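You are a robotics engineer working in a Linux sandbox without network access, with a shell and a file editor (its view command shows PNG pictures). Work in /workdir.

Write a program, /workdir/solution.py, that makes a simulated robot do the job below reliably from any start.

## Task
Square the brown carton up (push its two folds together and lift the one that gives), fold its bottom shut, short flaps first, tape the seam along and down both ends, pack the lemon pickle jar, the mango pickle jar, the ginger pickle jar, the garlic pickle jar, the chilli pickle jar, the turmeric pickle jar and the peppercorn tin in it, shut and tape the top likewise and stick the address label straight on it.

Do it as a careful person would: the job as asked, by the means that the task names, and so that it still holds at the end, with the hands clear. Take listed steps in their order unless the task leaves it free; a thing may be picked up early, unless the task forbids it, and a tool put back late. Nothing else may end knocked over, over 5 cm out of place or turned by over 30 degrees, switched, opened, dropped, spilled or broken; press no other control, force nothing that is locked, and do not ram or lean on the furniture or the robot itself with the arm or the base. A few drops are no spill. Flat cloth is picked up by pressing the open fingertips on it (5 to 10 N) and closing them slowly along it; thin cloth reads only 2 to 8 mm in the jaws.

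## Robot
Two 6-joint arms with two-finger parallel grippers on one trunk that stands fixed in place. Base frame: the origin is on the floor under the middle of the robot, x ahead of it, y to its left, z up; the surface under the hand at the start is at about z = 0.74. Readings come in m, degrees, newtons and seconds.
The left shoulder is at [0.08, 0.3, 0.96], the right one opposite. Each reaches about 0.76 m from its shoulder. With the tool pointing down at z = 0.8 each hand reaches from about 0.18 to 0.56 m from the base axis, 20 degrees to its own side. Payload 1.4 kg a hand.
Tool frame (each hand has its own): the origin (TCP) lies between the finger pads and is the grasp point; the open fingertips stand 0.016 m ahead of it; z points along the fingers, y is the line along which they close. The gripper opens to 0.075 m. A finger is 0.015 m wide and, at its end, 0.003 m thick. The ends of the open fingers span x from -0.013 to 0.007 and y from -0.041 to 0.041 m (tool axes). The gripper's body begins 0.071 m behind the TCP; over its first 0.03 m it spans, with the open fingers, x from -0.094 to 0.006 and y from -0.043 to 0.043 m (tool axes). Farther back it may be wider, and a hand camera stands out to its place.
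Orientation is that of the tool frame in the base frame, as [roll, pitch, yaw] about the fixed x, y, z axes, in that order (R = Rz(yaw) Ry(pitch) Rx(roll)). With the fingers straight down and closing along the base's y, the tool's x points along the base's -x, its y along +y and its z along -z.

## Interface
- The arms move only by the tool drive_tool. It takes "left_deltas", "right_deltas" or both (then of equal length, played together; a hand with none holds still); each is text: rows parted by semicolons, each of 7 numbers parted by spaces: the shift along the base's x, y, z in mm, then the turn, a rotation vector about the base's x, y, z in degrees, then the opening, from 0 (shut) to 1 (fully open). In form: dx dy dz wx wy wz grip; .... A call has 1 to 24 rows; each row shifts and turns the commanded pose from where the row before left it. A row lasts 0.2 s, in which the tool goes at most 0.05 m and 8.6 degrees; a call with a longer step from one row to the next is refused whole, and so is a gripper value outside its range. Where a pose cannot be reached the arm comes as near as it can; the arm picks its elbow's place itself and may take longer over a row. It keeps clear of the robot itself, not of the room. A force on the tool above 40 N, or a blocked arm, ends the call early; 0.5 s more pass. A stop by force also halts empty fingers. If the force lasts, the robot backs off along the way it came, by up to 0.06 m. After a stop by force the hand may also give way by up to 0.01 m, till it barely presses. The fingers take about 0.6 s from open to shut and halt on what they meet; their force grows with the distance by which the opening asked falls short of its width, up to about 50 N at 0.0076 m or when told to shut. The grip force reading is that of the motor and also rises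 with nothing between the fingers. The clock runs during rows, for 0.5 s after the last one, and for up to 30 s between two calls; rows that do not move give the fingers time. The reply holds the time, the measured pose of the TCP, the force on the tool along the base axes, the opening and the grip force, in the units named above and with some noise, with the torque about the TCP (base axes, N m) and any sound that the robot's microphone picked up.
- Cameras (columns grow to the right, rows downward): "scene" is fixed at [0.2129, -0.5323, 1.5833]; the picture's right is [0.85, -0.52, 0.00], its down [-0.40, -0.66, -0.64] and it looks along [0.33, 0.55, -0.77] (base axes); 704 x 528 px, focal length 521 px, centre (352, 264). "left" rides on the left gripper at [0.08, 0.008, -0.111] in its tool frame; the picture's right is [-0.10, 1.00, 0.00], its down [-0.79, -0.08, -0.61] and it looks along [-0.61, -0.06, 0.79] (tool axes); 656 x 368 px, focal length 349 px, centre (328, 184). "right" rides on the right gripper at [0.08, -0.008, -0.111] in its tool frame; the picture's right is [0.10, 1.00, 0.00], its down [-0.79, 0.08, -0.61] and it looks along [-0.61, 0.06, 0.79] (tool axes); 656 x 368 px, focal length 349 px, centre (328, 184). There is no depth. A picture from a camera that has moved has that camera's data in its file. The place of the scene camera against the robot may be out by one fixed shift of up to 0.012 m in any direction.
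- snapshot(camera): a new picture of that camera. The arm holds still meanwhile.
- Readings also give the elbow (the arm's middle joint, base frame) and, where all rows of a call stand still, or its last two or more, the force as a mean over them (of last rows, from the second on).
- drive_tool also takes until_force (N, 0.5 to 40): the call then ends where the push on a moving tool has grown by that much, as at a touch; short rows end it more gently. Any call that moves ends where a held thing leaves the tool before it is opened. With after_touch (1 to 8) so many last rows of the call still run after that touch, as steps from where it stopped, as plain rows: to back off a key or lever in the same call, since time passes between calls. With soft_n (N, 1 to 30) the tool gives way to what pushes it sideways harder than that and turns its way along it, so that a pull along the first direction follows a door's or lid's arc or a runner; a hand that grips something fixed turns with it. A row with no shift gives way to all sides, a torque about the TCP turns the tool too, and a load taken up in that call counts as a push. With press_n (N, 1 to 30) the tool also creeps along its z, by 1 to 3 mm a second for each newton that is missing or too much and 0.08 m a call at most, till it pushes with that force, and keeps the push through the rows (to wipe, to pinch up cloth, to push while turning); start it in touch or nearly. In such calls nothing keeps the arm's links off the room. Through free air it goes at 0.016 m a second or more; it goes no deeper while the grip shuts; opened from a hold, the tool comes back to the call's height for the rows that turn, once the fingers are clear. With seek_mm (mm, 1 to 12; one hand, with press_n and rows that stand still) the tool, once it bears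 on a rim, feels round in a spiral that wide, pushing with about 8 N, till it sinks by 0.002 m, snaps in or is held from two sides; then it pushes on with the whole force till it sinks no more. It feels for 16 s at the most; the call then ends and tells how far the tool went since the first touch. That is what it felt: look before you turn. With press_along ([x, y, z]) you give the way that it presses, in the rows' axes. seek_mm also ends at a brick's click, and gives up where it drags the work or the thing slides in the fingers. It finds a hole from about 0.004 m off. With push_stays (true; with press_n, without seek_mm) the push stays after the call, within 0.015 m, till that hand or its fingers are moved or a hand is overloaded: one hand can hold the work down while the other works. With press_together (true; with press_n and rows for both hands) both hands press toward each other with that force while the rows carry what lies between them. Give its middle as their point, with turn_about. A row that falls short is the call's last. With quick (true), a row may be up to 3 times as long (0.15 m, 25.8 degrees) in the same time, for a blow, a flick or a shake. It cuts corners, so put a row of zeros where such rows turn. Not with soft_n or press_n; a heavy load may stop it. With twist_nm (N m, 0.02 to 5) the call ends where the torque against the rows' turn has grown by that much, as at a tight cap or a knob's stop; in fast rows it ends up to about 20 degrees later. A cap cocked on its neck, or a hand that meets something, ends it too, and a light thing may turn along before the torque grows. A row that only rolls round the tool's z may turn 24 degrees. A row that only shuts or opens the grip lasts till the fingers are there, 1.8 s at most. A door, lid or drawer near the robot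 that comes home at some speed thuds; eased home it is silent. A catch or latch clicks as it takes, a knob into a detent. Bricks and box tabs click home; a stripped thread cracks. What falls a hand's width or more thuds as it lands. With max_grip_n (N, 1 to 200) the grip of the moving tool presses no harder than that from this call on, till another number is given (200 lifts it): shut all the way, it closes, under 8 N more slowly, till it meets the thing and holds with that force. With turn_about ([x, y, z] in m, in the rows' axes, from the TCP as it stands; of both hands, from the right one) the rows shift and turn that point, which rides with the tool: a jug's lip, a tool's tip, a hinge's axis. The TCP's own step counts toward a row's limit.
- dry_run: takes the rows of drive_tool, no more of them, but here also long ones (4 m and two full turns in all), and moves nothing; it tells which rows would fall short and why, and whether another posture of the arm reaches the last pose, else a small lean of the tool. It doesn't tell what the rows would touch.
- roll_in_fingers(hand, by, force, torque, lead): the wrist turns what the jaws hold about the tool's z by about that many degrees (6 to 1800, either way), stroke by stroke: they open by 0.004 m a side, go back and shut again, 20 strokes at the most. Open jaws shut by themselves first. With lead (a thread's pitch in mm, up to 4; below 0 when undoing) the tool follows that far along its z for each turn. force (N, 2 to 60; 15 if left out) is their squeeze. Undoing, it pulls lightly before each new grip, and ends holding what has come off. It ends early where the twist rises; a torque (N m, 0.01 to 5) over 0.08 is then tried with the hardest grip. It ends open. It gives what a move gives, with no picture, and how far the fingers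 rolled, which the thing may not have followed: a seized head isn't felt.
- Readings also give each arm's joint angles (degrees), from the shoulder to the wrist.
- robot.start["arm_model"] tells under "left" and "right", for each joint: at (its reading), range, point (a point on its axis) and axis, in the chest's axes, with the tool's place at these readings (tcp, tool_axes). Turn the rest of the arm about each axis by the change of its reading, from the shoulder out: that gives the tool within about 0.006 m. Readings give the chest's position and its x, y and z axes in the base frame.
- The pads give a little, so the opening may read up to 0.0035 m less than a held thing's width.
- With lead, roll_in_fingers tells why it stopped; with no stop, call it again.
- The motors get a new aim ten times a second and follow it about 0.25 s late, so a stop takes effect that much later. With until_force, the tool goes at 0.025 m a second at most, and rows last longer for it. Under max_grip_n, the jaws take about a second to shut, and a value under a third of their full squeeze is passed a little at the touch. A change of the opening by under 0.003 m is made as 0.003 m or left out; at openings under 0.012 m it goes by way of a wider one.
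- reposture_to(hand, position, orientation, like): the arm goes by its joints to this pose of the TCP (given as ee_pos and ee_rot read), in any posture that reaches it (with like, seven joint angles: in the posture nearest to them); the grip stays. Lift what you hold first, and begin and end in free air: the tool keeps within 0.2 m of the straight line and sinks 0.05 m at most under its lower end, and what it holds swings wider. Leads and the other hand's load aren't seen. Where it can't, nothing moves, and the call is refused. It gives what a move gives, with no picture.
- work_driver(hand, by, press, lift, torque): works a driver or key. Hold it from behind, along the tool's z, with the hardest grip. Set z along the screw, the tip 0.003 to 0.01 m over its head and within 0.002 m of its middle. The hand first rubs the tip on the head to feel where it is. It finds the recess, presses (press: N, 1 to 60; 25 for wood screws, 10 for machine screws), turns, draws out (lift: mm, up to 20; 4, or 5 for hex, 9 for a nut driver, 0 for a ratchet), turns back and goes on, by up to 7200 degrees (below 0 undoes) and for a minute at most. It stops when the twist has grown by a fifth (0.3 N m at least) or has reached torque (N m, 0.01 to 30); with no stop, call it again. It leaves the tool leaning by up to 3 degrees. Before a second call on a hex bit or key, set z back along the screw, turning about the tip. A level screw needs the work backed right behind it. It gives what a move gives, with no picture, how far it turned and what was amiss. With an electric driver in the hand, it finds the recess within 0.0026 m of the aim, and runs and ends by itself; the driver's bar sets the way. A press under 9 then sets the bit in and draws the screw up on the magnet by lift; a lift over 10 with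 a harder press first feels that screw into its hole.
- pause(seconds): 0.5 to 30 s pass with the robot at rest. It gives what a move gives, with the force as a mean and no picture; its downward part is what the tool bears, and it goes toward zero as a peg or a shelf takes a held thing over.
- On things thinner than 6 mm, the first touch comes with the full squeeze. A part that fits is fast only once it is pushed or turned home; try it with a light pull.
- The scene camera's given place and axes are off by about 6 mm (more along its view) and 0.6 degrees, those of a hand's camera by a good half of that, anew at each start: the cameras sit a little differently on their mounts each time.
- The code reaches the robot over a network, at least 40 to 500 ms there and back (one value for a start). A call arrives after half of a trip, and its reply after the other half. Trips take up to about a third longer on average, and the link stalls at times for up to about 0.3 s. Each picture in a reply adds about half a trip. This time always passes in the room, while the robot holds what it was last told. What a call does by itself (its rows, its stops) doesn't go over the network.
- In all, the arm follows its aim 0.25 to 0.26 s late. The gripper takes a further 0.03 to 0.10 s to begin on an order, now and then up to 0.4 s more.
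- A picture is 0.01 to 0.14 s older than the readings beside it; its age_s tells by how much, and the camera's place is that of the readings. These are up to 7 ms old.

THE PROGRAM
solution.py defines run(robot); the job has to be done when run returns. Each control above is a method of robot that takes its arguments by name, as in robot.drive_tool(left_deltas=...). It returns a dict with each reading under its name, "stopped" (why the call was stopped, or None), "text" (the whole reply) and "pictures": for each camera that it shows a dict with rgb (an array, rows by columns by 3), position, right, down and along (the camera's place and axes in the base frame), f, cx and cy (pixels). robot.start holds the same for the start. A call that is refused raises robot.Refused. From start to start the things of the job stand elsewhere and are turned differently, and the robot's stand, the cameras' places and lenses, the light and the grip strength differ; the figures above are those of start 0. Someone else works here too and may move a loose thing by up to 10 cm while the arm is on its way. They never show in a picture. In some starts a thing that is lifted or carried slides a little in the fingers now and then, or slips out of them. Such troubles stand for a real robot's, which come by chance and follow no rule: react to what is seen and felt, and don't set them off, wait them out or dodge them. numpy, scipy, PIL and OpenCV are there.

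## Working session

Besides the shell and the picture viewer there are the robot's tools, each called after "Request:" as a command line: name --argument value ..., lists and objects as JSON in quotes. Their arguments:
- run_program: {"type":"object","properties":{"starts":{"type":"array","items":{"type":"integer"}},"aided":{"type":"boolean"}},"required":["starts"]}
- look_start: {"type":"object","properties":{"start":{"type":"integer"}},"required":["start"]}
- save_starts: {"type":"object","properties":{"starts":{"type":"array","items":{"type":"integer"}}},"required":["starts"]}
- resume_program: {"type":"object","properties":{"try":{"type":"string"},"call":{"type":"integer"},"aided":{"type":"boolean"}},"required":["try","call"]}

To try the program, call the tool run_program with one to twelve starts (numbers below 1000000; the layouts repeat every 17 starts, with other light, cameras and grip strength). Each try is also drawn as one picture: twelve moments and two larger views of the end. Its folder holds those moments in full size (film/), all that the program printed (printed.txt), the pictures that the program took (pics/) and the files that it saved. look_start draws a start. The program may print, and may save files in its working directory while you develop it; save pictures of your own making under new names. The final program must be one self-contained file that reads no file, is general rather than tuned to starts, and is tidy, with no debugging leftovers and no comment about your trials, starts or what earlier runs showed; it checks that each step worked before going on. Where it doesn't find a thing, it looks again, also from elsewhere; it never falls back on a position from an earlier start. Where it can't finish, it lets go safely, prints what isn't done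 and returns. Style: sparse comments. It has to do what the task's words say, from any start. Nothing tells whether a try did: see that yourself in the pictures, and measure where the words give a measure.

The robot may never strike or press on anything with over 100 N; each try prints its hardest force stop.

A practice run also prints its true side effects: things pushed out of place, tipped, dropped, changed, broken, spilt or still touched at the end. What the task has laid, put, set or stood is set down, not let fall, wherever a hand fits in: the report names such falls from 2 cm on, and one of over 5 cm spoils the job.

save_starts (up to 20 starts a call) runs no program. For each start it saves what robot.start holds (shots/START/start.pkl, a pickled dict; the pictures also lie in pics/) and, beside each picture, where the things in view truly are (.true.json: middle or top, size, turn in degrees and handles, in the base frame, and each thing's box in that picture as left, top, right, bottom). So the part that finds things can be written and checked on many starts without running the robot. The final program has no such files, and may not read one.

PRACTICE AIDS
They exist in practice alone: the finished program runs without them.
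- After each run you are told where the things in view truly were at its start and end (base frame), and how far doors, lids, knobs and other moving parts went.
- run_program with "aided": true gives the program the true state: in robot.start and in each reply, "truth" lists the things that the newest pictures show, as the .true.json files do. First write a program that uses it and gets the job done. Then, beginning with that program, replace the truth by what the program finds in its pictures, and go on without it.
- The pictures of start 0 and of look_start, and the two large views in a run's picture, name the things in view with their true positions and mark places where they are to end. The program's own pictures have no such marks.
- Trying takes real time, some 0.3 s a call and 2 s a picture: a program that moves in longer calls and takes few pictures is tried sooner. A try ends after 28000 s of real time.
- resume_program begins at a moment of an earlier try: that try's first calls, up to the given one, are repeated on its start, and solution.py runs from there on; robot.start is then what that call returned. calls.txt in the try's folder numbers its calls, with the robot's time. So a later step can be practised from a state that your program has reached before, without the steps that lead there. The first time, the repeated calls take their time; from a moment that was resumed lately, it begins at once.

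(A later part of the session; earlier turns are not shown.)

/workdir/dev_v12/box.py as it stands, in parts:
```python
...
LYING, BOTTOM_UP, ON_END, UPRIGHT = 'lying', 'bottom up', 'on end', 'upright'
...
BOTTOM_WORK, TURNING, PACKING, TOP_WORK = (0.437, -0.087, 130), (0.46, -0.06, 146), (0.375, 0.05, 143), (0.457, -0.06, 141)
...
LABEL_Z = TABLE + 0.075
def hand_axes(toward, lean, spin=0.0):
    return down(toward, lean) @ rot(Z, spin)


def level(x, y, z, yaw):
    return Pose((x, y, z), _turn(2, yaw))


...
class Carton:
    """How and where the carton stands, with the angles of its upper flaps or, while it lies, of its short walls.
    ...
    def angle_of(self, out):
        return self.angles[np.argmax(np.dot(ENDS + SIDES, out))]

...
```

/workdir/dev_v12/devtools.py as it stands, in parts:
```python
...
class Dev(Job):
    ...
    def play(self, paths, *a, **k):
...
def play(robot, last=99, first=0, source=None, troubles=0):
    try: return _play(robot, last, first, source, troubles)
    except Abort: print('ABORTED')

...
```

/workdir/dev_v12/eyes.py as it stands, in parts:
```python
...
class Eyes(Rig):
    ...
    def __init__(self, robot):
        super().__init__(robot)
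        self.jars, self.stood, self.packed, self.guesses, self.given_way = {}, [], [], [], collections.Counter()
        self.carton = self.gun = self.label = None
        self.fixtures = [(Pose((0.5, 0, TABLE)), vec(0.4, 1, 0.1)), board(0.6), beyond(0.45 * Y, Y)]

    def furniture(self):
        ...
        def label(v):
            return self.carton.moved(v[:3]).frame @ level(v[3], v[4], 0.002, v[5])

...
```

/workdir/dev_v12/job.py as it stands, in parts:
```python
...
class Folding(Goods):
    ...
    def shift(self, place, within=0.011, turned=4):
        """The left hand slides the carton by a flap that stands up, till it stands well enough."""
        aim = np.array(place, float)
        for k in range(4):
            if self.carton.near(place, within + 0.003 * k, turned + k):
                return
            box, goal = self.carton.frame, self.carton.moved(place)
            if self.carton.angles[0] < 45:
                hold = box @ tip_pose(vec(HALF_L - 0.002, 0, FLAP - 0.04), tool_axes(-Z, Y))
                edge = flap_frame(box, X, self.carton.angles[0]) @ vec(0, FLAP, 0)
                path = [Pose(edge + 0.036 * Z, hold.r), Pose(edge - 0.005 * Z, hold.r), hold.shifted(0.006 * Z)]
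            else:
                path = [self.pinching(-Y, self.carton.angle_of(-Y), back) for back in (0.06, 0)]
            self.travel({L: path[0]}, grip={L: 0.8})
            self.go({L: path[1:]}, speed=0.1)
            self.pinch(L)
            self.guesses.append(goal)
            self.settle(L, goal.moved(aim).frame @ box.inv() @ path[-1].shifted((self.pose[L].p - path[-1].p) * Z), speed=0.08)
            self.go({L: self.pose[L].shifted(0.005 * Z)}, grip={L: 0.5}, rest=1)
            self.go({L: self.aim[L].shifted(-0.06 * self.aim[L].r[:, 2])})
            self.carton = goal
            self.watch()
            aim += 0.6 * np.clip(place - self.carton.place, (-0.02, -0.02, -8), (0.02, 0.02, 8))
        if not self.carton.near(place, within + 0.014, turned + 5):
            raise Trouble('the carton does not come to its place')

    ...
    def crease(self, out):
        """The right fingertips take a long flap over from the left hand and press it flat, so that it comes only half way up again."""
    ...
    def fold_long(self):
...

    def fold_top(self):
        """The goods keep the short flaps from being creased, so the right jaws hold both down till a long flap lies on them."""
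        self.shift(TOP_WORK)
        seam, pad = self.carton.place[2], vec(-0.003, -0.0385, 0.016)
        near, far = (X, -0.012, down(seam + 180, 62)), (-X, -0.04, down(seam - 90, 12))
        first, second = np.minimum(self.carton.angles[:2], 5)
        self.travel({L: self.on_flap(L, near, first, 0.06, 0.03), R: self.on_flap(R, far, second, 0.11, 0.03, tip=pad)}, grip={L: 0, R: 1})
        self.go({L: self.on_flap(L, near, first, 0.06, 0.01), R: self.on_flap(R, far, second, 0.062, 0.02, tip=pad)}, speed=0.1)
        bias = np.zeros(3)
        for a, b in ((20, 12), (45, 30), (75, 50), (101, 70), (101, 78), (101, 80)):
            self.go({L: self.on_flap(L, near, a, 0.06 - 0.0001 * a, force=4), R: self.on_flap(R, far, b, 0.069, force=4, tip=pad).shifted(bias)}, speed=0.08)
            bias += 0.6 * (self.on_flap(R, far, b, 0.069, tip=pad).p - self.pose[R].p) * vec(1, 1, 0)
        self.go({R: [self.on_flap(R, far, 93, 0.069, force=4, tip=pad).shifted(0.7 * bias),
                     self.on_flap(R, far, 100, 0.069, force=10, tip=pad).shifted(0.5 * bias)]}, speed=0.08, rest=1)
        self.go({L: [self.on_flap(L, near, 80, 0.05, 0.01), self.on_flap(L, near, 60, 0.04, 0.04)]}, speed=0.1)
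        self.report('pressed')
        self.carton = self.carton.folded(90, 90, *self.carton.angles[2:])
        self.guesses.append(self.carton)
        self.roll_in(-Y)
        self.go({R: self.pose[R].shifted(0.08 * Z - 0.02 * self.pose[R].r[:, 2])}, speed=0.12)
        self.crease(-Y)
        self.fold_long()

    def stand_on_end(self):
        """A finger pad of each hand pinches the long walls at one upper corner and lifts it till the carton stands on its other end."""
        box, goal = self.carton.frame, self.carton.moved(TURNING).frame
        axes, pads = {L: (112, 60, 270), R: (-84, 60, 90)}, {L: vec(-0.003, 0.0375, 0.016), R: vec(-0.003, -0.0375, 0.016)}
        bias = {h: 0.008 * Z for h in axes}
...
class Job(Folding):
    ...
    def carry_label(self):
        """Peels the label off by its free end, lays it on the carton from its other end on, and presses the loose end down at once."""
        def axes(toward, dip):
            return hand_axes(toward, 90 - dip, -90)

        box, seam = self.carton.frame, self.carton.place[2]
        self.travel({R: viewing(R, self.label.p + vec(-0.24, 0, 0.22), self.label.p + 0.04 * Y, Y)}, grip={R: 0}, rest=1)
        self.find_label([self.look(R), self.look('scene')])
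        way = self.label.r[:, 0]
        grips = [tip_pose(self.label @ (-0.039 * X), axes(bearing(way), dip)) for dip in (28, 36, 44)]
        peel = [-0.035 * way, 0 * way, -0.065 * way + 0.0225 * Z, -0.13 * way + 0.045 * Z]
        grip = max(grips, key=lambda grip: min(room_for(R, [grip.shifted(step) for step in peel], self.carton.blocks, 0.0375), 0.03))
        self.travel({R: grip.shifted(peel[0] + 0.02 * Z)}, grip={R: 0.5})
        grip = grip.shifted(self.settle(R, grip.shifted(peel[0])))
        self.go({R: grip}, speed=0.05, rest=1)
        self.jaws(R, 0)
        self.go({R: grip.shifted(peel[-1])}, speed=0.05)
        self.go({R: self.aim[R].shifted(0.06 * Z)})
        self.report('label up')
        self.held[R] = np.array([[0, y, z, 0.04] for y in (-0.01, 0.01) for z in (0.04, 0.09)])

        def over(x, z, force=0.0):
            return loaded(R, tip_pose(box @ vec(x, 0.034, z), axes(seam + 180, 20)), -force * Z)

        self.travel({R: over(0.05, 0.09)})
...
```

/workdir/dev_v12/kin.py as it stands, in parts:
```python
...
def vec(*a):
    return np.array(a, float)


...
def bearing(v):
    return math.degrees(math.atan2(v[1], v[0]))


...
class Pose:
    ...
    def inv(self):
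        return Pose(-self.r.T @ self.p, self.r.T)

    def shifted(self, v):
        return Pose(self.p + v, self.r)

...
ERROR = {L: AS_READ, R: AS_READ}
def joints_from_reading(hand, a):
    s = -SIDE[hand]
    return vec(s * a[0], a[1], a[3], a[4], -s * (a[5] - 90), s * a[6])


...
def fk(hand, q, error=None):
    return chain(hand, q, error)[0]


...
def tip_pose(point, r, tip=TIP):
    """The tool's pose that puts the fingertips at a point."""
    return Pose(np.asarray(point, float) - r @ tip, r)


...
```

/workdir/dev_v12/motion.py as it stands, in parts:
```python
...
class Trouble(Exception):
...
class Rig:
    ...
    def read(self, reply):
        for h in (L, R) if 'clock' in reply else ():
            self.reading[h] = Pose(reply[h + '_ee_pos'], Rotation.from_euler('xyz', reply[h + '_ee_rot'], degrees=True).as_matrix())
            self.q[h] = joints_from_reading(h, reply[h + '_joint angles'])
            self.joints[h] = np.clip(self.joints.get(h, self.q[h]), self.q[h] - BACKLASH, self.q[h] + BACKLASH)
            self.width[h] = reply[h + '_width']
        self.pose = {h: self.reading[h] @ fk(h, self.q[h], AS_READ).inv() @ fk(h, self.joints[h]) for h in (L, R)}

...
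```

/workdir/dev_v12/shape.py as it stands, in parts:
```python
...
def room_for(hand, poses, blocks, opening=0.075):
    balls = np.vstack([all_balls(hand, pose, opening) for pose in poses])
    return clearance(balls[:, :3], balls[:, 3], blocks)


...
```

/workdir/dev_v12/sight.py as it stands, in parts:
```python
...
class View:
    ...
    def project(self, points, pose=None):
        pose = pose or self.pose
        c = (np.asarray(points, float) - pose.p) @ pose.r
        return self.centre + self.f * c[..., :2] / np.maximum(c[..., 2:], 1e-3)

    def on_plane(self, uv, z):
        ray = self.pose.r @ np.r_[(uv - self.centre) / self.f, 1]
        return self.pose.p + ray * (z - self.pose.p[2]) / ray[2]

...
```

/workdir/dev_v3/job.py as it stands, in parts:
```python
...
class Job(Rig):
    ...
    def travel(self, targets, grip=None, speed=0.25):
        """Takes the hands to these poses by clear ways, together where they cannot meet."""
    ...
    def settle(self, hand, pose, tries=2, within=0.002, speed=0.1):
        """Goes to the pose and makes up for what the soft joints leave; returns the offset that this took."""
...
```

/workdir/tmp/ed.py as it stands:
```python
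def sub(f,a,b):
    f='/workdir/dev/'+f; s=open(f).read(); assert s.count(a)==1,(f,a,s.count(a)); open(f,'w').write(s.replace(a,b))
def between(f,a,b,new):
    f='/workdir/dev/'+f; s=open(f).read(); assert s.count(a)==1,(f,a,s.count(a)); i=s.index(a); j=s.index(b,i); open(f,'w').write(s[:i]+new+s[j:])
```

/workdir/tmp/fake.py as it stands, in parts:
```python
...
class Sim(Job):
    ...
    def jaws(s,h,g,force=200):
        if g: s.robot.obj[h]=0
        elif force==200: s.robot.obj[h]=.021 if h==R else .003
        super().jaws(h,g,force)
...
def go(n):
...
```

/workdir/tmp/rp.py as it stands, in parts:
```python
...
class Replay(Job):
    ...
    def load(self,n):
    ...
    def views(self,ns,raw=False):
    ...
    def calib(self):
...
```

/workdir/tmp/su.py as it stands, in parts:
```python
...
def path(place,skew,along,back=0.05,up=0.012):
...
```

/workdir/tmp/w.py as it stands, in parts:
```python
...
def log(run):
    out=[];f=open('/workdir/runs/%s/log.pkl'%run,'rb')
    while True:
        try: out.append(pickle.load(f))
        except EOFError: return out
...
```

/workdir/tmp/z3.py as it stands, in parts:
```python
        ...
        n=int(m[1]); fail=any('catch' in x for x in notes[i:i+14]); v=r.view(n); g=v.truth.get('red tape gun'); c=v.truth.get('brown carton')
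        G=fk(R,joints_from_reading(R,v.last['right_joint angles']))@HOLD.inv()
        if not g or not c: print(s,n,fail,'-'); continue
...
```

```bash
cd /workdir/tmp; cat ../dev/layouts.py | cut -c1-400; cat > dips.py <<'E'
import sys,glob,json,pickle
sys.path.insert(0,'/workdir/dev')
from job import *
seen={}
for f in sorted(glob.glob('/workdir/shots/*/pics/*scene.true.json'))+sorted(glob.glob('/workdir/shots/*/*scene.true.json')):
    n=int(f.split('/')[3]); t=json.load(open(f)); t=t if isinstance(t,list) else t.get('things',t)
    for x in t:
        if x['name']=='address label': seen.setdefault(n%17,(x['centre'],x['yaw']))
for k in sorted(seen):
    c,yaw=seen[k]; label=level(c[0],c[1],LABEL_Z,yaw+90); way=label.r[:,0]
    out=[]
    for place in ((0.457,-0.063,137),(0.462,-0.075,137)):
        carton=Carton(UPRIGHT,place,(90,90,90,90))
        peel=[-0.035*way,0*way,-0.065*way+0.0225*Z,-0.13*way+0.045*Z]
        out.append([int(1000*room_for(R,[tip_pose(label@(-0.039*X),hand_axes(bearing(way),90-dip,-90)).shifted(s) for s in peel],carton.blocks,0.0525)) for dip in (22,28,36,44)])
    print(k,np.round(c[:2],3),round(yaw+90),out)
E
OMP_NUM_THREADS=1 python dips.py; sed -n '/^def room_for/,/^def /p' ../dev/shape.py; sed -n '/^def hand_balls/,/^def room/p' ../dev/shape.py | head -50; OMP_NUM_THREADS=1 python lb.py ../runs/110_start* 2>&1 | cut -c1-150
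```

```text
import json,glob,math,numpy as np
def layout(s):
    T={}
    for f in sorted(glob.glob('/workdir/shots/%d/pics/*.true.json'%s)+glob.glob('/workdir/shots/%d/*.true.json'%s)):
        j=json.load(open(f)); j=j if isinstance(j,list) else j.get('things',j)
        for t in j: T.setdefault(t['name'],t)
    return T
0 [ 0.766 -0.304] 24 [[119, 121, 124, 129], [106, 108, 112, 117]]
1 [ 0.649 -0.354] 24 [[126, 126, 126, 127], [113, 113, 114, 115]]
2 [ 0.65 -0.41] 0 [[120, 119, 120, 122], [108, 108, 108, 110]]
3 [ 0.667 -0.34 ] 0 [[49, 49, 51, 56], [37, 37, 39, 45]]
4 [ 0.739 -0.323] -10 [[14, 24, 35, 46], [10, 17, 28, 40]]
5 [ 0.678 -0.339] -29 [[-2, 8, 18, 27], [-4, 5, 14, 21]]
6 [ 0.65 -0.31] 0 [[21, 20, 22, 28], [12, 11, 12, 19]]
7 [ 0.686 -0.374] 18 [[137, 137, 138, 140], [124, 124, 125, 127]]
8 [ 0.654 -0.331] 8 [[63, 63, 65, 69], [50, 50, 52, 57]]
9 [ 0.65 -0.31] 0 [[21, 20, 22, 28], [12, 11, 12, 19]]
10 [ 0.72  -0.395] 13 [[152, 152, 153, 156], [139, 139, 140, 143]]
11 [ 0.646 -0.319] -10 [[-1, 0, 5, 17], [-11, -12, -3, 10]]
12 [ 0.778 -0.341] -5 [[45, 52, 64, 77], [35, 43, 56, 69]]
13 [ 0.7  -0.26] 0 [[-8, 1, 10, 22], [-11, -9, 1, 14]]
14 [ 0.679 -0.308] 14 [[63, 63, 63, 66], [50, 50, 51, 54]]
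15 [ 0.671 -0.297] -33 [[-9, -1, 7, 11], [-14, -12, 0, 5]]
16 [ 0.7  -0.31] 0 [[22, 26, 36, 47], [9, 16, 27, 39]]
def room_for(hand, poses, blocks, opening=0.075):
    balls = np.vstack([all_balls(hand, pose, opening) for pose in poses])
    return clearance(balls[:, :3], balls[:, 3], blocks)


def beyond(point, normal):
def hand_balls(pose, opening):
    return moved(pose, tool_balls(round(opening, 3)))


def link_balls(points, axes):
    _, shoulder, elbow, pitch, wrist, _ = points
    knee = elbow + 0.06 * np.cross(rot(axes[2], FORE_TILT) @ unit(pitch - elbow), axes[2])
    balls = [(*(shoulder + (elbow - shoulder) * t), 0.045) for t in (0.3, 0.55, 0.8, 1.0)]
    balls += [(*(knee + (pitch - knee) * t), 0.04) for t in (0.15, 0.45, 0.75)]
    return np.array(balls + [(*pitch, 0.045), (*(pitch + wrist) / 2, 0.045), (*wrist, 0.045), (*(wrist + 0.06 * axes[4]), 0.04)])


def arm_balls(hand, pose):
    return link_balls(*chain(hand, ik(hand, pose)[0])[1:])


def all_balls(hand, pose, opening=0.0):
    return np.vstack([hand_balls(pose, opening), arm_balls(hand, pose)])


def gap(a, b):
    return (np.linalg.norm(a[:, None, :3] - b[None, :, :3], axis=2) - a[:, None, 3] - b[None, :, 3]).min()


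def clearances(points, radii, blocks):
    """The least distance of balls from each of the blocks, which are a frame and its half sizes."""
    origins, axes, halves = (np.array(part) for part in zip(*((f.p, f.r, half) for f, half in blocks)))
    d = np.abs(np.einsum('...nbi,bij->...nbj', points[..., None, :] - origins, axes)) - halves
    return (np.linalg.norm(np.maximum(d, 0), axis=-1) + np.minimum(d.max(-1), 0) - radii[:, None]).min(-2)


def clearance(points, radii, blocks):
    return clearances(points, radii, blocks).min(-1)


def room_for(hand, poses, blocks, opening=0.075):
110_start68 577 before [-43, -4, 5] after [-42, -4, 7] [-118.1, 4.1, -68.2] None  0.87 ERR [-3, -3] 0.0
110_start69 632 before [-43, -1, 2] after [-41, 0, 7] [-115.2, -2.5, -66.4] None  0.78 ERR [-4, 2] -0.9
110_start70 669 before [-39, -5, 2] after [-37, -5, 6] [-117.9, 1.9, -91.9] None 0.77 ERR [-1, -2] -0.5
110_start71 619 before [-40, 1, 1] after [-38, 0, 7] [-114.2, 5.4, -93.0] None e 0.81 ERR [-1, 2] 0.3
110_start72 625 before [-39, 0, 3] after [-36, 0, 10] [-115.8, -0.1, -98.6] None e 0.87 ERR [0, -1] 0.5
110_start73 592 before [-41, -4, -1] after [-31, 2, 22] [-133.4, -1.5, -118.4] None 0.84 ERR [-1, -4] -1.1
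110_start74 1004 before [-42, 1, 2] after [-34, 0, 23] [-129.3, -4.0, -88.6] None e 0.78 ERR [0, 0] -0.6
110_start75 657 before [-46, 0, -3] after [-43, 0, 9] [-114.9, -1.9, -73.1] None  0.81 ERR [-5, 1] -1.7
110_start76 627 before [-40, -2, 3] after [-38, -2, 9] [-111.3, -1.0, -81.2] None e 0.79 ERR [1, 0] -0.2
110_start77 660 before [-41, -6, -1] after [-32, -6, 24] [-115.9, -1.0, -88.8] None  0.74 ERR [0, -6] -0.6
110_start78 623 before [-42, -1, 2] after [-39, -1, 14] [-113.5, 1.7, -77.7] None e 0.86 ERR [-2, 3] 0.0
110_start79 626 before [-43, -5, 1] after [-26, 0, 35] [-133.1, 2.1, -101.0] None e 0.79 ERR [0, -3] 0.4
```

```bash
cd /workdir/tmp; cat w.py | head -30; d=../runs/110_start70; grep -n "== 9\|== 10" $d/notes.txt; grep -n "pressed" $d/notes.txt; sed -n 1,60p ../dev/shape.py
```

```text
import sys,glob,time,json,pickle,os,re
sys.path.insert(0,'/workdir/dev');sys.path.insert(0,'/workdir/tmp')
from devtools import *
from PIL import Image,ImageDraw
from mont import mont
def log(run):
    out=[];f=open('/workdir/runs/%s/log.pkl'%run,'rb')
    while True:
        try: out.append(pickle.load(f))
        except EOFError: return out
def shot(path):
    path=path.replace('.png','');j=json.load(open(path+'.json'));j['rgb']=np.array(Image.open(path+'.png').convert('RGB'));return j
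class Run:
    def __init__(s,run,state=None):
        s.run=run; s.log=log(run); st=sorted(glob.glob('/workdir/runs/%s/state_*.pkl'%run),key=os.path.getmtime)
        n,s.d,s.err=pickle.load(open(st[-1],'rb')); s.err={h:np.r_[e,0][:10] for h,e in s.err.items()}; ERROR.update(s.err)
        fs=sorted((f for f in glob.glob('/workdir/runs/%s/pics/*.png'%run) if '/000_' not in f),key=lambda f:int(f.split('/')[-1].split('_')[0])); s.snaps={}; last=None
        ns=[e for e in s.log if e[1]=='snapshot']; fs=fs[len(fs)-len(ns):] if len(fs)>len(ns) else fs; k=0
        for n,name,a,r in s.log:
            if 'clock' in r: last=r
            if name=='snapshot': s.snaps[n]=(fs[k],a['camera'],last,r); k+=1
    def view(s,n):
        ERROR.update(s.err); f,h,last,r=s.snaps[n]; p=shot(f); Q={x:joints_from_reading(x,last[x+'_joint angles']) for x in (L,R)}
        c=View(h,p,Q.get(h),Q.get(h)); c.truth={t['name']:t for t in r.get('truth',[])}; c.rgb=p['rgb']; c.n=n; c.last=last
        if h!='scene': c.hide_fingers(last[h+'_width'])
        c.correct(ERROR.get(h),s.d['lenses'][h]); c.balance(s.d['casts'][h])
        for x in (L,R):
            if x!=h: c.hide(all_balls(x,fk(x,Q[x]),last[x+'_width']))
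        return c
    def show(s,ns,cols=2,scale=0.7): mont([s.snaps[n][0] for n in ns],'/workdir/tmp/m.png',cols,scale)
122:== 9 fold the top: call 516 t 778
131:== 10 tape the top: call 576 t 873
35:#191 pressed  moved [10, -1] [24. -0. -1. -2.]
37:#199 pressed  moved [2, 9] [24. 24. -1. -2.]
127:#551 pressed  moved [-1, -1] [101. 100.  -0.   0.]
from kin import *
import functools
import heapq
import itertools

TRUNK = (Pose((0.045, 0, 0.86)), vec(0.115, 0.48, 0.03))
TOP = (Pose((0.5, 0, TABLE - 0.5)), vec(0.34, 1.0, 0.5))
NO_BALLS = np.zeros((0, 4))


@functools.lru_cache(None)
def tool_balls(opening):
    """Balls (x, y, z, radius) that cover the gripper and its camera, in the tool's frame."""
    balls = []
    for side in (-1, 1):
        for back, reach, rib in ((0.002, 0.008, 0.003), (0.015, 0.014, 0.005), (0.03, 0.023, 0.008), (0.045, 0.035, 0.012),
                                 (0.06, 0.052, 0.016), (0.078, 0.08, 0.02)):
            r = rib / 2 + 0.001
            balls += [(x, side * (opening + rib) / 2, 0.016 - back, r) for x in np.linspace(0.007 - r, r - reach, 2 + int(reach / 0.02))]
    balls += [(x, y, -0.086, 0.016) for x in (-0.009, -0.044, -0.079) for y in (-0.03, 0, 0.03)]
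    balls += [(-0.044, 0, z, 0.036) for z in (-0.11, -0.14, -0.166)]
    return np.array(balls + [(0.02, 0, -0.11, 0.008), (0.045, 0, -0.11, 0.008), (0.08, 0, -0.111, 0.02)])


def moved(pose, balls):
    return np.column_stack([pose @ balls[:, :3], balls[:, 3]])


def hand_balls(pose, opening):
    return moved(pose, tool_balls(round(opening, 3)))


def link_balls(points, axes):
    _, shoulder, elbow, pitch, wrist, _ = points
    knee = elbow + 0.06 * np.cross(rot(axes[2], FORE_TILT) @ unit(pitch - elbow), axes[2])
    balls = [(*(shoulder + (elbow - shoulder) * t), 0.045) for t in (0.3, 0.55, 0.8, 1.0)]
    balls += [(*(knee + (pitch - knee) * t), 0.04) for t in (0.15, 0.45, 0.75)]
    return np.array(balls + [(*pitch, 0.045), (*(pitch + wrist) / 2, 0.045), (*wrist, 0.045), (*(wrist + 0.06 * axes[4]), 0.04)])


def arm_balls(hand, pose):
    return link_balls(*chain(hand, ik(hand, pose)[0])[1:])


def all_balls(hand, pose, opening=0.0):
    return np.vstack([hand_balls(pose, opening), arm_balls(hand, pose)])


def gap(a, b):
    return (np.linalg.norm(a[:, None, :3] - b[None, :, :3], axis=2) - a[:, None, 3] - b[None, :, 3]).min()


def clearances(points, radii, blocks):
    """The least distance of balls from each of the blocks, which are a frame and its half sizes."""
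    origins, axes, halves = (np.array(part) for part in zip(*((f.p, f.r, half) for f, half in blocks)))
    d = np.abs(np.einsum('...nbi,bij->...nbj', points[..., None, :] - origins, axes)) - halves
    return (np.linalg.norm(np.maximum(d, 0), axis=-1) + np.minimum(d.max(-1), 0) - radii[:, None]).min(-2)


def clearance(points, radii, blocks):
```

```bash
cd /workdir/tmp; for s in 77:660 79:626 70:669; do r=${s%:*}; n=${s#*:}; echo == $r; awk -v n=$n '{k=substr($1,2)+0; if (k>=n-5 && k<=n+2) print}' ../runs/110_start$r/moves.txt | cut -c1-260; done; cat > lc.py <<'E'
from w import *
for run,n in (('110_start77',660),('110_start79',626),('110_start70',669)):
    for k,name,a,r in log(run):
        if n-2<=k<=n+1 and name=='drive_tool':
            rows=np.array([[float(x) for x in row.split()] for row in a['right_deltas'].split(';')])
            print(run,k,len(rows),np.round(rows[:,:6].sum(0),1),rows[-1,6],r['right_ee_pos'],r['right_ee_rot'],r['right_wrist_force'],r['right_moment'],r['right_width'],r['right_gripper_force'],[ (t['centre'],t['yaw']) for t in r.get('truth',[]) if t['name'] in('address label',)])
E
OMP_NUM_THREADS=1 python lc.py; grep -n '"address label"\|label feeder' -A12 ../shots/6/pics/000_scene.true.json 2>/dev/null | tr -d '\n ' | cut -c1-700
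```

```text
== 77
#655 r tip[570, -312, 809] miss[6, -3, 6] F[-4, 1, 3] w38
#656 r tip[578, -314, 814] miss[2, -4, 6] F[-3, 0, -1] w38
#657 r tip[577, -315, 820] miss[1, -4, 1] F[2, 1, -3] w38
#658 r tip[612, -315, 821] miss[1, -4, 0] F[-4, 0, 2] w38
#659 r tip[609, -316, 814] miss[4, -3, 10] F[-1, 0, -2] w16
#660 r tip[618, -316, 839] miss[-6, -3, -15] F[-1, 1, 1] w0
#661 r tip[481, -316, 864] miss[2, -1, 2] F[3, -1, 0] w0
#662 r tip[482, -315, 926] miss[1, -2, 0] F[2, -1, -3] w0
== 79
#621 r tip[571, -311, 811] miss[2, 1, 4] F[-2, 1, 1] w38
#622 r tip[573, -310, 812] miss[2, 1, 6] F[-2, 0, -1] w38
#623 r tip[574, -310, 813] miss[2, 1, 8] F[2, 1, -3] w38
#624 r tip[611, -314, 820] miss[-1, -1, 1] F[-3, 0, 2] w38
#625 r tip[603, -316, 816] miss[7, 1, 13] F[0, 0, -3] w16
#626 r tip[620, -314, 850] miss[-10, -1, -21] F[-2, 0, 2] w0
#627 r tip[482, -295, 864] miss[0, 2, 2] F[3, 1, -1] w0
#628 r tip[484, -295, 926] miss[-3, 1, 0] F[0, 0, -2] w0
== 70
#664 r tip[572, -408, 831] miss[2, -3, 4] F[-1, -1, 2] w38
#665 r tip[571, -408, 810] miss[4, -3, 5] F[-1, 1, 2] w38
#666 r tip[576, -410, 814] miss[2, -3, 5] F[-1, 1, -4] w38
#667 r tip[612, -416, 819] miss[0, 2, 0] F[-3, 0, 2] w38
#668 r tip[611, -415, 817] miss[1, 2, 5] F[-1, 0, -1] w16
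#669 r tip[613, -415, 821] miss[0, 2, 1] F[0, 0, -2] w0
#670 r tip[481, -411, 862] miss[2, -1, 2] F[2, 0, -2] w0
#671 r tip[482, -412, 926] miss[1, 0, -2] F[0, 1, -3] w0
110_start77 658 5 [36.6 -0.8 -9.1 -0.1  0.9  0. ] 0.5 [0.6025, -0.3151, 0.8273] [-117.7, -0.7, -88.5] [-3.5, 0.5, 2.4] [0.01, -0.04, 0.0] 0.0381 0.0 [([0.65, -0.31, 0.815], -90.0)]
110_start77 659 2 [ 1.7  0.1 11.7  0.  -0.9  0. ] 0.22 [0.5998, -0.3152, 0.8217] [-119.4, -0.8, -88.5] [-1.1, 0.5, -2.0] [0.01, -0.01, -0.03] 0.0159 0.1 [([0.65, -0.31, 0.815], -90.0)]
110_start77 660 1 [0. 0. 0. 0. 0. 0.] 0.0 [0.6091, -0.3148, 0.8468] [-115.9, -1.0, -88.8] [-0.9, 0.8, 1.4] [0.0, -0.09, -0.08] 0.0 54.1 [([0.661, -0.31, 0.832], -90.0)]
110_start77 661 14 [-134.7    3.9   40.7    0.3   -0.1   -0.6] 0.0 [0.4713, -0.3128, 0.8697] [-118.1, -0.6, -88.8] [2.8, -1.1, -0.4] [-0.02, 0.07, 0.05] 0.0 53.6 [([0.514, -0.311, 0.837], -90.0)]
110_start79 624 5 [32.1 -7.4 -7.9 -0.1  0.9  0. ] 0.5 [0.6022, -0.317, 0.8193] [-135.8, 1.3, -100.9] [-2.8, -0.2, 1.5] [-0.02, -0.07, -0.01] 0.0381 0.1 [([0.646, -0.319, 0.815], -100.0)]
110_start79 625 2 [ 3.7  0.4 22.7  0.2 -1.6  0. ] 0.22 [0.5953, -0.3164, 0.817] [-138.2, 0.8, -101.1] [-0.4, 0.5, -2.7] [-0.03, -0.09, -0.02] 0.0162 0.7 [([0.647, -0.319, 0.816], -100.0)]
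110_start79 626 1 [0. 0. 0. 0. 0. 0.] 0.0 [0.6112, -0.3149, 0.8498] [-133.1, 2.1, -101.0] [-1.6, 0.3, 1.7] [0.0, -0.06, -0.08] 0.0 54.8 [([0.663, -0.316, 0.837], -99.0)]
110_start79 627 14 [-135.9   22.7   28.1   -0.5    1.1   -0.6] 0.0 [0.4735, -0.2951, 0.8635] [-135.9, 1.2, -100.9] [3.3, 0.6, -1.1] [0.04, 0.0, 0.07] 0.0 55.2 [([0.509, -0.296, 0.825], -99.0)]
110_start70 667 5 [33.3  1.7 -6.2  0.3  0.7 -0.6] 0.5 [0.6009, -0.4186, 0.8222] [-118.2, 2.2, -92.0] [-2.7, 0.5, 1.5] [0.0, -0.05, 0.04] 0.0381 0.2 [([0.65, -0.41, 0.815], -90.0)]
110_start70 668 2 [ 1.8 -0.3 11.7 -0.2 -0.8  0. ] 0.22 [0.6001, -0.4181, 0.8206] [-118.7, 2.3, -92.0] [-1.0, 0.0, -1.4] [-0.01, -0.06, 0.04] 0.0161 0.0 [([0.65, -0.41, 0.818], -90.0)]
110_start70 669 1 [0. 0. 0. 0. 0. 0.] 0.0 [0.6023, -0.4184, 0.8258] [-117.9, 1.9, -91.9] [-0.4, 0.0, -1.7] [-0.13, -0.07, -0.13] 0.0002 50.7 [([0.652, -0.41, 0.824], -90.0)]
110_start70 670 14 [-133.7    0.8   41.8   -0.2   -0.2    0.6] 0.0 [0.4689, -0.4159, 0.865] [-118.5, 2.5, -91.9] [2.5, -0.1, -1.7] [0.04, 0.04, -0.03] 0.0002 51.4 [([0.509, -0.405, 0.837], -90.0)]
1:{"time_s":0.0,"things":[{"name":"browncarton","centre":[0.435,0.03,0.742],"size":[0.22,0.096,0.004],"yaw":-90.0,"tilt":0,"foot_top_z":[0.74,0.743]},{"name":"lemonpicklejar","centre":[0.26,0.24,0.775],"size":[0.05,0.05,0.07],"yaw":-124.0,"tilt":0,"foot_top_z":[0.74,0.81],"box":[122,205,162,256]},{"name":"browncartoninside","top":[0.393,0.03,0.823],"size":[0.208,0.148],"yaw":-90.0},{"name":"mangopicklejar","centre":[0.376,0.186,0.775],"size":[0.05,0.05,0.07],"yaw":-51.0,"tilt":0,"foot_top_z":[0.74,0.81],"box":[213,203,241,254]},{"name":"gingerpicklejar","centre":[0.609,0.344,0.775],"size":[0.05,0.05,0.07],"yaw":-44.0,"tilt":0,"foot_top_z":[0.74,0.81],"box":[301,119,328,162]},{"name":"garlicp
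```

```bash
cd /workdir/tmp; cat > ft.py <<'E'
from w import *
pad=vec(-0.003,-0.0385,0.016)
for d in sorted(glob.glob('../runs/110_start*')):
    run=os.path.basename(d); notes=open(d+'/notes.txt').read()
    m=re.search(r'== 9.*call (\d+)',notes)
    if not m: continue
    k=int(m.group(1)); ps=[(int(a),b) for a,b in re.findall(r'#(\d+) pressed (.*)',notes) if int(a)>k]
    if not ps: continue
    p=ps[0][0]
    c=[b for a,b in re.findall(r'#(\d+) carton \[(.*?)\]',notes) if int(a)<p][-1]
    place=[float(x) for x in c.replace(',',' ').split()][:3]
    box=Carton(UPRIGHT,place).frame
    st=sorted(glob.glob(d+'/state_*.pkl'),key=os.path.getmtime); n,dd,err=pickle.load(open(st[-1],'rb')); ERROR.update(err)
    out=[]
    for n,name,a,r in log(run):
        if p-8<=n<=p-1 and 'clock' in r:
            q=joints_from_reading(R,r['right_joint angles']); x=box.inv()@(fk(R,q)@pad)-vec(-0.108,0,-0.004)
            out.append('%d/%d'%(round(1000*math.hypot(x[0],x[2])),round(math.degrees(math.atan2(x[0],x[2])))))
    print(run,' '.join(out),ps[0][1])
E
OMP_NUM_THREADS=1 python ft.py
```

```text
Traceback (most recent call last):
  File "/workdir/tmp/ft.py", line 10, in <module>
    c=[b for a,b in re.findall(r'#(\d+) carton \[(.*?)\]',notes) if int(a)<p][-1]
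      ~~~~~~~~~~~~~~~~~~~~~~~~~~~~~~~~~~~~~~~~~~~~~~~~~~~~~~~~~~~~~~~~~~~~~~~^^^^
IndexError: list index out of range
```

```bash
cd /workdir/tmp; sed -n 122,131p ../runs/110_start70/notes.txt | cut -c1-200
```

```text
== 9 fold the top: call 516 t 778
#519 flap 0.0026
#528 carton upright [439, -59] [137.   4.   3.   1.   2.   0.] share 0.96 ERR [-1, 1] -0.8 true [ 1. -1. -0.  1.]
#531 flap 0.0026
#540 carton upright [448, -63] [138.   4.   4.   1.   4.   0.] share 0.97 ERR [1, 1] -0.4 true [ 1. -1. -0.  1.]
#551 pressed  moved [-1, -1] [101. 100.  -0.   0.]
#554 flap 0.0029
#565 flap 0.0026
#576 carton upright [446, -63] [138.  90.  90.  48.  48.   0.] share 0.96 ERR [-2, 0] -0.4 true [88. 88. 47. 48.]
== 10 tape the top: call 576 t 873
```

```bash
cd /workdir/tmp; python - <<'E'
s=open('ft.py').read()
s=s.replace('''c=[b for a,b in re.findall(r'#(\\d+) carton \\[(.*?)\\]',notes) if int(a)<p][-1]''','''c=[b for a,*b in re.findall(r'#(\\d+) carton upright \\[(\\S+), (\\S+)\\] \\[\\s*(\\S+)',notes) if int(a)<p][-1]''')
s=s.replace("place=[float(x) for x in c.replace(',',' ').split()][:3]","place=[float(c[0])/1000,float(c[1])/1000,float(c[2])]").replace("p-8<=n<=p-1","p-8<=n<=p")
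open('ft.py','w').write(s)
E
OMP_NUM_THREADS=1 python ft.py
```

```text
110_start68 60/9 59/20 63/47 65/68 68/74 69/78 66/99 66/99  moved [1, 1] [101.  99.  -0.  -0.]
110_start69 61/8 60/20 67/47 68/67 69/74 70/76 67/99 67/99  moved [3, -5] [101.  98.  -1.   0.]
110_start70 61/9 60/20 64/46 67/68 67/75 69/78 66/99 66/99  moved [-1, -1] [101. 100.  -0.   0.]
110_start71 63/7 61/19 67/45 68/66 69/72 69/74 65/95 65/95  moved [2, -2] [101.  98.  -0.   0.]
110_start72 60/8 59/16 62/44 67/68 69/77 70/78 66/96 66/96  moved [0, -3] [101.  99.  -0.   0.]
110_start73 59/7 59/20 65/46 67/66 68/73 70/76 66/98 66/99  moved [2, 3] [101.  99.  -0.   0.]
110_start74 62/8 61/20 64/46 66/69 69/75 69/78 66/98 66/98  moved [2, -2] [101.  99.  -0.   1.]
110_start75 62/7 61/21 66/47 65/68 69/75 69/76 66/98 66/98  moved [3, -5] [101.  99.  -0.   0.]
110_start76 62/7 62/20 66/46 69/68 70/75 70/78 66/97 66/97  moved [5, -3] [101.  99.  -0.   0.]
110_start77 62/9 62/22 66/46 68/67 69/73 70/76 66/96 66/96  moved [1, 2] [101.  98.  -0.   0.]
110_start78 59/7 60/20 66/47 69/67 70/76 70/78 66/97 66/97  moved [3, -7] [101.  99.   0.   0.]
110_start79 60/6 60/20 66/48 69/68 71/73 71/76 67/94 66/94  moved [1, -3] [101.  98.  -0.   0.]
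```

```bash
cd /workdir/tmp; cat > r83b.py <<'E'
from rp import *
j=Replay('113_start83'); j.calib()
for ns,place in (((494,495,496),(0.443,-0.059,136.1)),((506,507,508),(0.443,-0.057,137.3)),((529,530,531),(0.461,-0.03,154.5)),((577,578,579),(0.46,-0.028,155.4))):
    box=Carton(UPRIGHT,place).frame
    for v,n in zip(j.views(ns),ns):
        rgb=np.array(Image.open(glob.glob(j.dir+'%03d_*.png'%n)[0]).convert('RGB')).astype(int)
        m=(rgb[...,0]>110)&(rgb[...,1]>0.75*rgb[...,0])&(rgb[...,2]<0.35*rgb[...,0])
        c=v.project(box.p); yy,xx=np.nonzero(m); k=np.hypot(xx-c[0],yy-c[1])<(70 if v.name!='scene' else 140)
        if k.sum()>5:
            uv=vec(xx[k].mean(),yy[k].mean()); print(n,v.name,k.sum(),uv.round(),[np.round(box.inv()@v.on_plane(uv,z),3) for z in (0.812,0.85,0.882)])
E
OMP_NUM_THREADS=1 python r83b.py | tail -12; sed -n 184,219p ../dev/job.py; sed -n '/def pack/,/^def tipping/p' ../dev/job.py; cat ../dev/jars.py | head -30; P=../runs/113_start83/pics; python mont.py m83.png 2 1 $P/462_left.png $P/466_left.png $P/482_left.png $P/506_left.png $P/529_left.png $P/530_right.png
```

```text
errors {'left': array([-0.062, -0.555,  0.908, -1.687, -0.387, -0.807, -0.003,  0.002,
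        0.004,  1.   ]), 'right': array([ 0.515,  0.109,  0.368, -1.872,  0.434,  0.519, -0.003, -0.005,
        0.002,  1.   ])} [4.37574389e-01 5.52213273e-02 1.07872185e+02]
gun [ 0.47  -0.363  1.   ] 0.816
label [  0.672  -0.298 -33.3  ] 0.797
494 left 114 [174. 183.] [array([-0.067, -0.004, -0.026]), array([ 0.001, -0.013,  0.012]), array([ 0.058, -0.021,  0.044])]
506 left 92 [176. 184.] [array([-0.071, -0.001, -0.026]), array([-0.003, -0.012,  0.012]), array([ 0.054, -0.021,  0.044])]
508 scene 6 [412. 314.] [array([-0.079, -0.01 , -0.026]), array([-0.093,  0.03 ,  0.012]), array([-0.105,  0.065,  0.044])]
529 left 302 [193. 171.] [array([-0.077,  0.019, -0.026]), array([-0.015, -0.008,  0.012]), array([ 0.038, -0.03 ,  0.044])]
577 left 305 [195. 176.] [array([-0.081,  0.021, -0.026]), array([-0.018, -0.007,  0.012]), array([ 0.035, -0.03 ,  0.044])]
    def fetch(self, name, lean):
        for _ in range(10):
            self.fence()
            if self.way_to(L, name, lean)[0] > 0.45:
                height = self.take(L, name, lean)
                if height:
                    return height
            elif not self.relocate(name, lean):
                self.make_way(name)
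        raise Trouble('the %s cannot be taken' % name)

    def stow(self, name, x, y, entry, lean, camera):
        """Lowers one of the goods into the carton well clear of the flaps and the others, and only then moves it up to the wall."""
        height, box = self.fetch(name, lean), self.carton.frame
        low = max(FLOOR, 0.814 - height - 0.0003 * lean)

        def over(along, across, z):
            return Pose((box @ vec(along, across * y, 0)) * vec(1, 1, 0) + (z + height) * Z, down(bearing(box.r @ -camera), lean))

        way_in = [over(0.94 * entry, 0.65, 0.94), over(0.94 * entry, 0.65, 0.85), over(entry, 0.82, 0.832)]
        self.travel({L: way_in[0]})
        self.go({L: way_in[1]}, speed=0.12)
        bias = self.settle(L, way_in[2])
        self.go({L: [over(entry, 0.82, low + 0.012).shifted(bias), over(x, 1, low + 0.008).shifted(bias)]}, speed=0.06)
        self.go({L: over(x, 1, low - 0.002).shifted(bias)}, speed=0.04, rest=1)
        self.report('stow', name, self.pose[L].p[2] - height, x, y)
        if self.width[L] < 0.035 or self.pose[L].p[2] - height > FLOOR + 0.022:
            self.go({L: way_in[::-1]}, speed=0.12)
            raise Trouble('the %s does not reach the floor of the carton' % name)
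        self.jaws(L, (self.width[L] + 0.011) / 0.075)
        self.undo, self.held = None, {}
        self.packed.append(name)
        self.go({L: [over(0.95 * x, 0.95, 0.79).shifted(bias), over(0.8 * x, 0.65, 0.83), over(0.8 * x, 0.65, 0.89)]}, speed=0.12)


class Folding(Goods):
    def pack(self):
        self.tidy()
        self.shift(PACKING)
        for name, slot in zip(GOODS, SLOTS):
            if name not in self.packed:
                before = self.carton
                self.stow(name, *slot)
                self.watch()
                if self.carton.near(before.place, 0.012, 5):
                    self.carton = before


def tipping(tube, goal, skew):
from box import *
import collections

# Places in the carton: along, across, how far along it is entered, the lean of the hand, and the side to which its camera points.
SLOTS = [(-0.081, 0, -0.069, 35, X), (0.081, 0, 0.069, 0, X), (-0.047, 0.051, -0.014, 0, Y), (-0.047, -0.051, -0.014, 0, -Y),
         (0.045, 0.051, 0.036, 0, Y), (0.045, -0.051, 0.036, 0, -Y), (0.002, 0, 0.002, 0, X)]
FLOOR = TABLE + 0.009
LEANS = (0, 14, 26, 36, 46, 54)
Way = collections.namedtuple('Way', 'path room cost')


def jar_block(top):
    return Pose(top * vec(1, 1, 0.5) + Z * TABLE / 2), vec(0.022, 0.022, (top[2] - TABLE) / 2)


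def jar_gaps(balls, tops):
    """The least distance of balls from each of some standing jars, given by the middles of their lids."""
    d = balls[:, None, :3] - np.reshape(tops, (-1, 3))
    return (np.hypot(np.maximum(np.hypot(d[..., 0], d[..., 1]) - 0.025, 0), np.maximum(d[..., 2], 0)) - balls[:, 3:]).min(0, initial=1)


def swept(hand, poses, opening=0.072):
    return np.vstack([all_balls(hand, pose, opening) for pose in poses])


def roominess(hand, poses, others, blocks, least=0.2, opening=0.072):
    """How well an open hand gets through these poses between the goods: 1 is with room to spare, 0 just not."""
    merit = min(min(ik(hand, pose)[1] for pose in poses) / 10, 1)
    if merit <= least:
        return -1.0
```

View /workdir/tmp/m83.png

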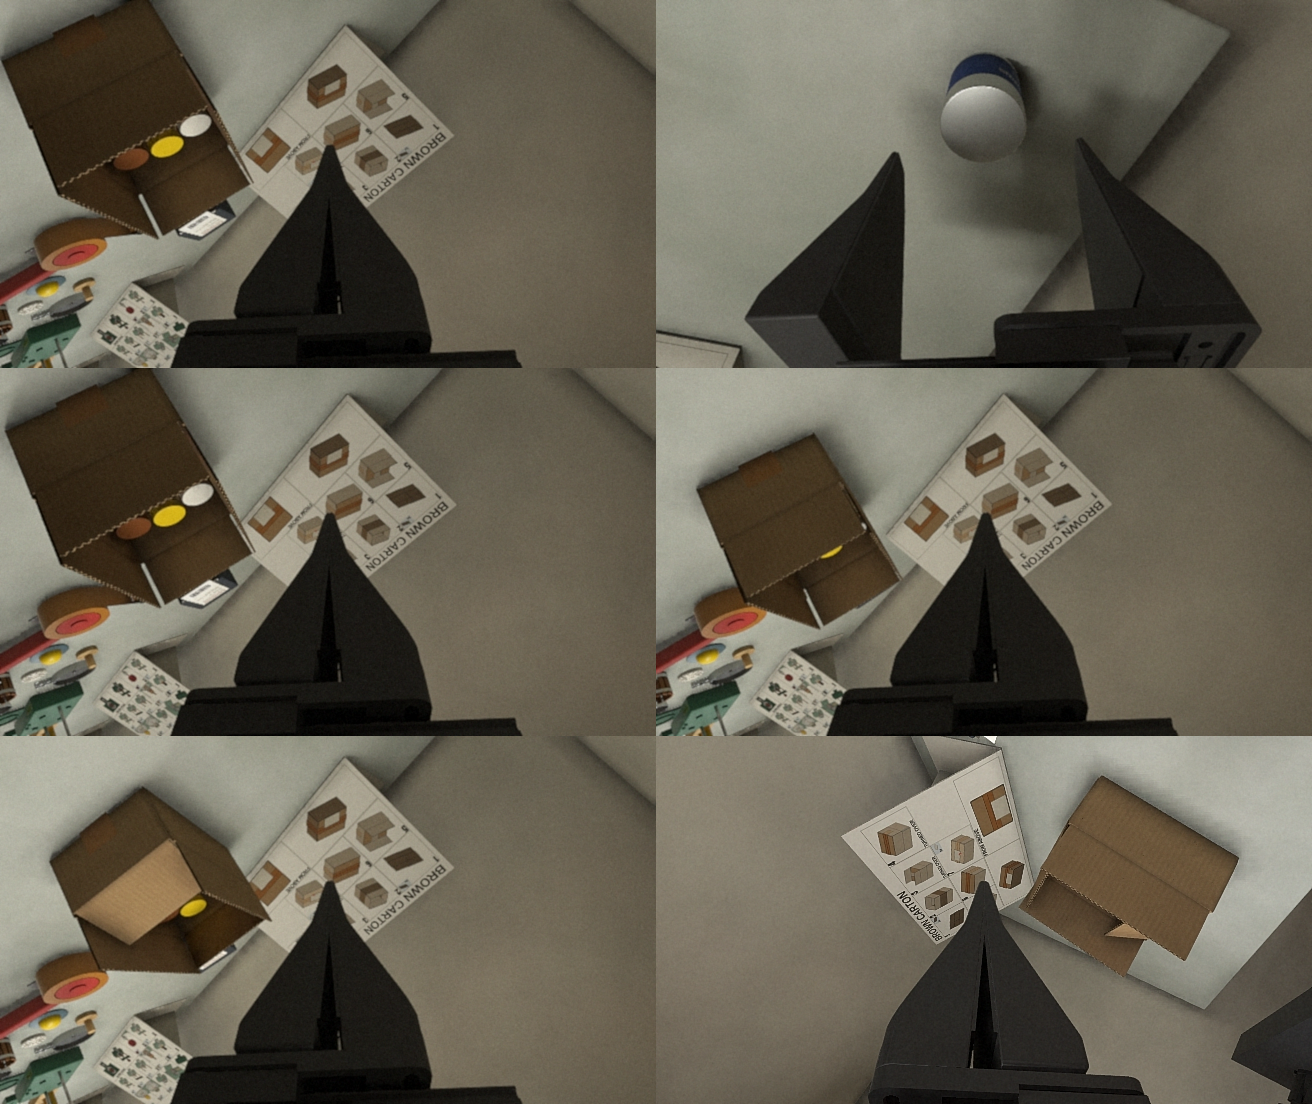

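```bash
cd /workdir/tmp; cp -r ../dev ../dev_v13_pre 2>/dev/null; python - <<'E'
from ed import *
sub('job.py',"            if self.carton.angles[0] < 45:\n                hold","            if self.carton.angles[0] < 45 and not self.top_begun:\n                hold")
sub('eyes.py',"        self.carton = self.gun = self.label = None\n","        self.carton = self.gun = self.label = None\n        self.top_begun = False\n")
sub('job.py','''    def fold_top(self):
        """The goods keep the short flaps from being creased, so the right jaws hold both down till a long flap lies on them."""
        self.shift(TOP_WORK)
''','''    def tuck_top(self):
        """The goods keep the short flaps from being creased, so the right jaws hold both down till a long flap lies on them."""
        self.shift(TOP_WORK)
''')
sub('job.py',"        bias = np.zeros(3)\n        for a, b in ((20, 12)","        bias, self.top_begun = np.zeros(3), True\n        for a, b in ((20, 12)")
sub('job.py','''        self.crease(-Y)
        self.fold_long()
''','''        self.crease(-Y)

    def fold_top(self):
        if self.carton.angle_of(-Y) < 38 or min(self.carton.angles[:2]) < 25:
            self.tuck_top()
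        self.fold_long()
''')
between('job.py',"        grips = [tip_pose(self.label @","        self.go({R: grip.shifted(peel[-1])}, speed=0.05)",'''        # The pinch lies low, as a lower finger that came first would flick the label off.
        grips = [tip_pose(self.label @ vec(-0.042, 0, -0.004), axes(bearing(way), dip)) for dip in (28, 36, 44)]
        peel = [-0.032 * way, 0 * way, -0.062 * way + 0.026 * Z, -0.127 * way + 0.049 * Z]
        grip = max(grips, key=lambda grip: min(room_for(R, [grip.shifted(step) for step in peel], self.carton.blocks, 0.05), 0.014))
        self.travel({R: grip.shifted(peel[0] + 0.024 * Z)}, grip={R: 0.66})
        self.settle(R, grip.shifted(peel[0]))
        self.settle(R, grip, speed=0.05)
        self.play({R: [(self.aim[R], opening) for opening in np.linspace(0.58, 0.2, 6)]})
        self.jaws(R, 0)
        if self.width[R] > 0.005:
            raise Trouble('the jaws have caught the feeder')
''')
E
sed -n '/def carry_label/,/def stick_label/p' ../dev/job.py; cat ed.py; grep -n "top_begun" ../dev/*.py; grep -n "fold_top\|carry_label\|__dict__\|vars(" ../dev/devtools.py fake.py
```

```text
    def carry_label(self):
        """Peels the label off by its free end, lays it on the carton from its other end on, and presses the loose end down at once."""
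        def axes(toward, dip):
            return hand_axes(toward, 90 - dip, -90)

        box, seam = self.carton.frame, self.carton.place[2]
        self.travel({R: viewing(R, self.label.p + vec(-0.24, 0, 0.22), self.label.p + 0.04 * Y, Y)}, grip={R: 0}, rest=1)
        self.find_label([self.look(R), self.look('scene')])
        way = self.label.r[:, 0]
        # The pinch lies low, as a lower finger that came first would flick the label off.
        grips = [tip_pose(self.label @ vec(-0.042, 0, -0.004), axes(bearing(way), dip)) for dip in (28, 36, 44)]
        peel = [-0.032 * way, 0 * way, -0.062 * way + 0.026 * Z, -0.127 * way + 0.049 * Z]
        grip = max(grips, key=lambda grip: min(room_for(R, [grip.shifted(step) for step in peel], self.carton.blocks, 0.05), 0.014))
        self.travel({R: grip.shifted(peel[0] + 0.024 * Z)}, grip={R: 0.66})
        self.settle(R, grip.shifted(peel[0]))
        self.settle(R, grip, speed=0.05)
        self.play({R: [(self.aim[R], opening) for opening in np.linspace(0.58, 0.2, 6)]})
        self.jaws(R, 0)
        if self.width[R] > 0.005:
            raise Trouble('the jaws have caught the feeder')
        self.go({R: grip.shifted(peel[-1])}, speed=0.05)
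        self.go({R: self.aim[R].shifted(0.06 * Z)})
        self.report('label up')
        self.held[R] = np.array([[0, y, z, 0.04] for y in (-0.01, 0.01) for z in (0.04, 0.09)])

        def over(x, z, force=0.0):
            return loaded(R, tip_pose(box @ vec(x, 0.034, z), axes(seam + 180, 20)), -force * Z)

        self.travel({R: over(0.05, 0.09)})
        bias = self.settle(R, over(0.038, 0.075))
        self.go({R: [over(x, z).shifted(bias) for x, z in ((0.038, 0.055), (0.046, 0.04), (0.052, 0.025), (0.056, 0.008))]}, speed=0.04)
        self.go({R: over(0.056, 0.014).shifted(bias)}, grip={R: 0.2}, speed=0.03, rest=3)
        self.held = {}
        slide_out = [(0.066, 0.014), (0.076, 0.014), (0.09, 0.014), (0.125, 0.018), (0.092, 0.036)]
        dab_end = [(x, z, force) for x in (0.06, 0.046) for z, force in ((0.028, 0), (0.012, 1), (0.01, 6), (0.01, 6), (0.028, 0))]
        self.go({R: [over(*step).shifted(bias) for step in slide_out + dab_end + [(0.12, 0.08)]]})
        self.report('label down')

    def stick_label(self):
def sub(f,a,b):
    f='/workdir/dev/'+f; s=open(f).read(); assert s.count(a)==1,(f,a,s.count(a)); open(f,'w').write(s.replace(a,b))
def between(f,a,b,new):
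    f='/workdir/dev/'+f; s=open(f).read(); assert s.count(a)==1,(f,a,s.count(a)); i=s.index(a); j=s.index(b,i); open(f,'w').write(s[:i]+new+s[j:])
../dev/eyes.py:144:        self.top_begun = False
../dev/job.py:341:            if self.carton.angles[0] < 45 and not self.top_begun:
../dev/job.py:453:        bias, self.top_begun = np.zeros(3), True
../dev/devtools.py:65:        return {k: v for k, v in self.__dict__.items() if k not in ('robot', 'undo')}
../dev/devtools.py:114:        g = Dev.__new__(Dev); g.__dict__.update(d); g.robot = Spy(robot, n); kin.ERROR.update(err)
../dev/devtools.py:132:    g = Dev.__new__(Dev); g.__dict__.update(d); g.robot = Spy(robot, n); kin.ERROR.update(err); g.read(robot.start)
```

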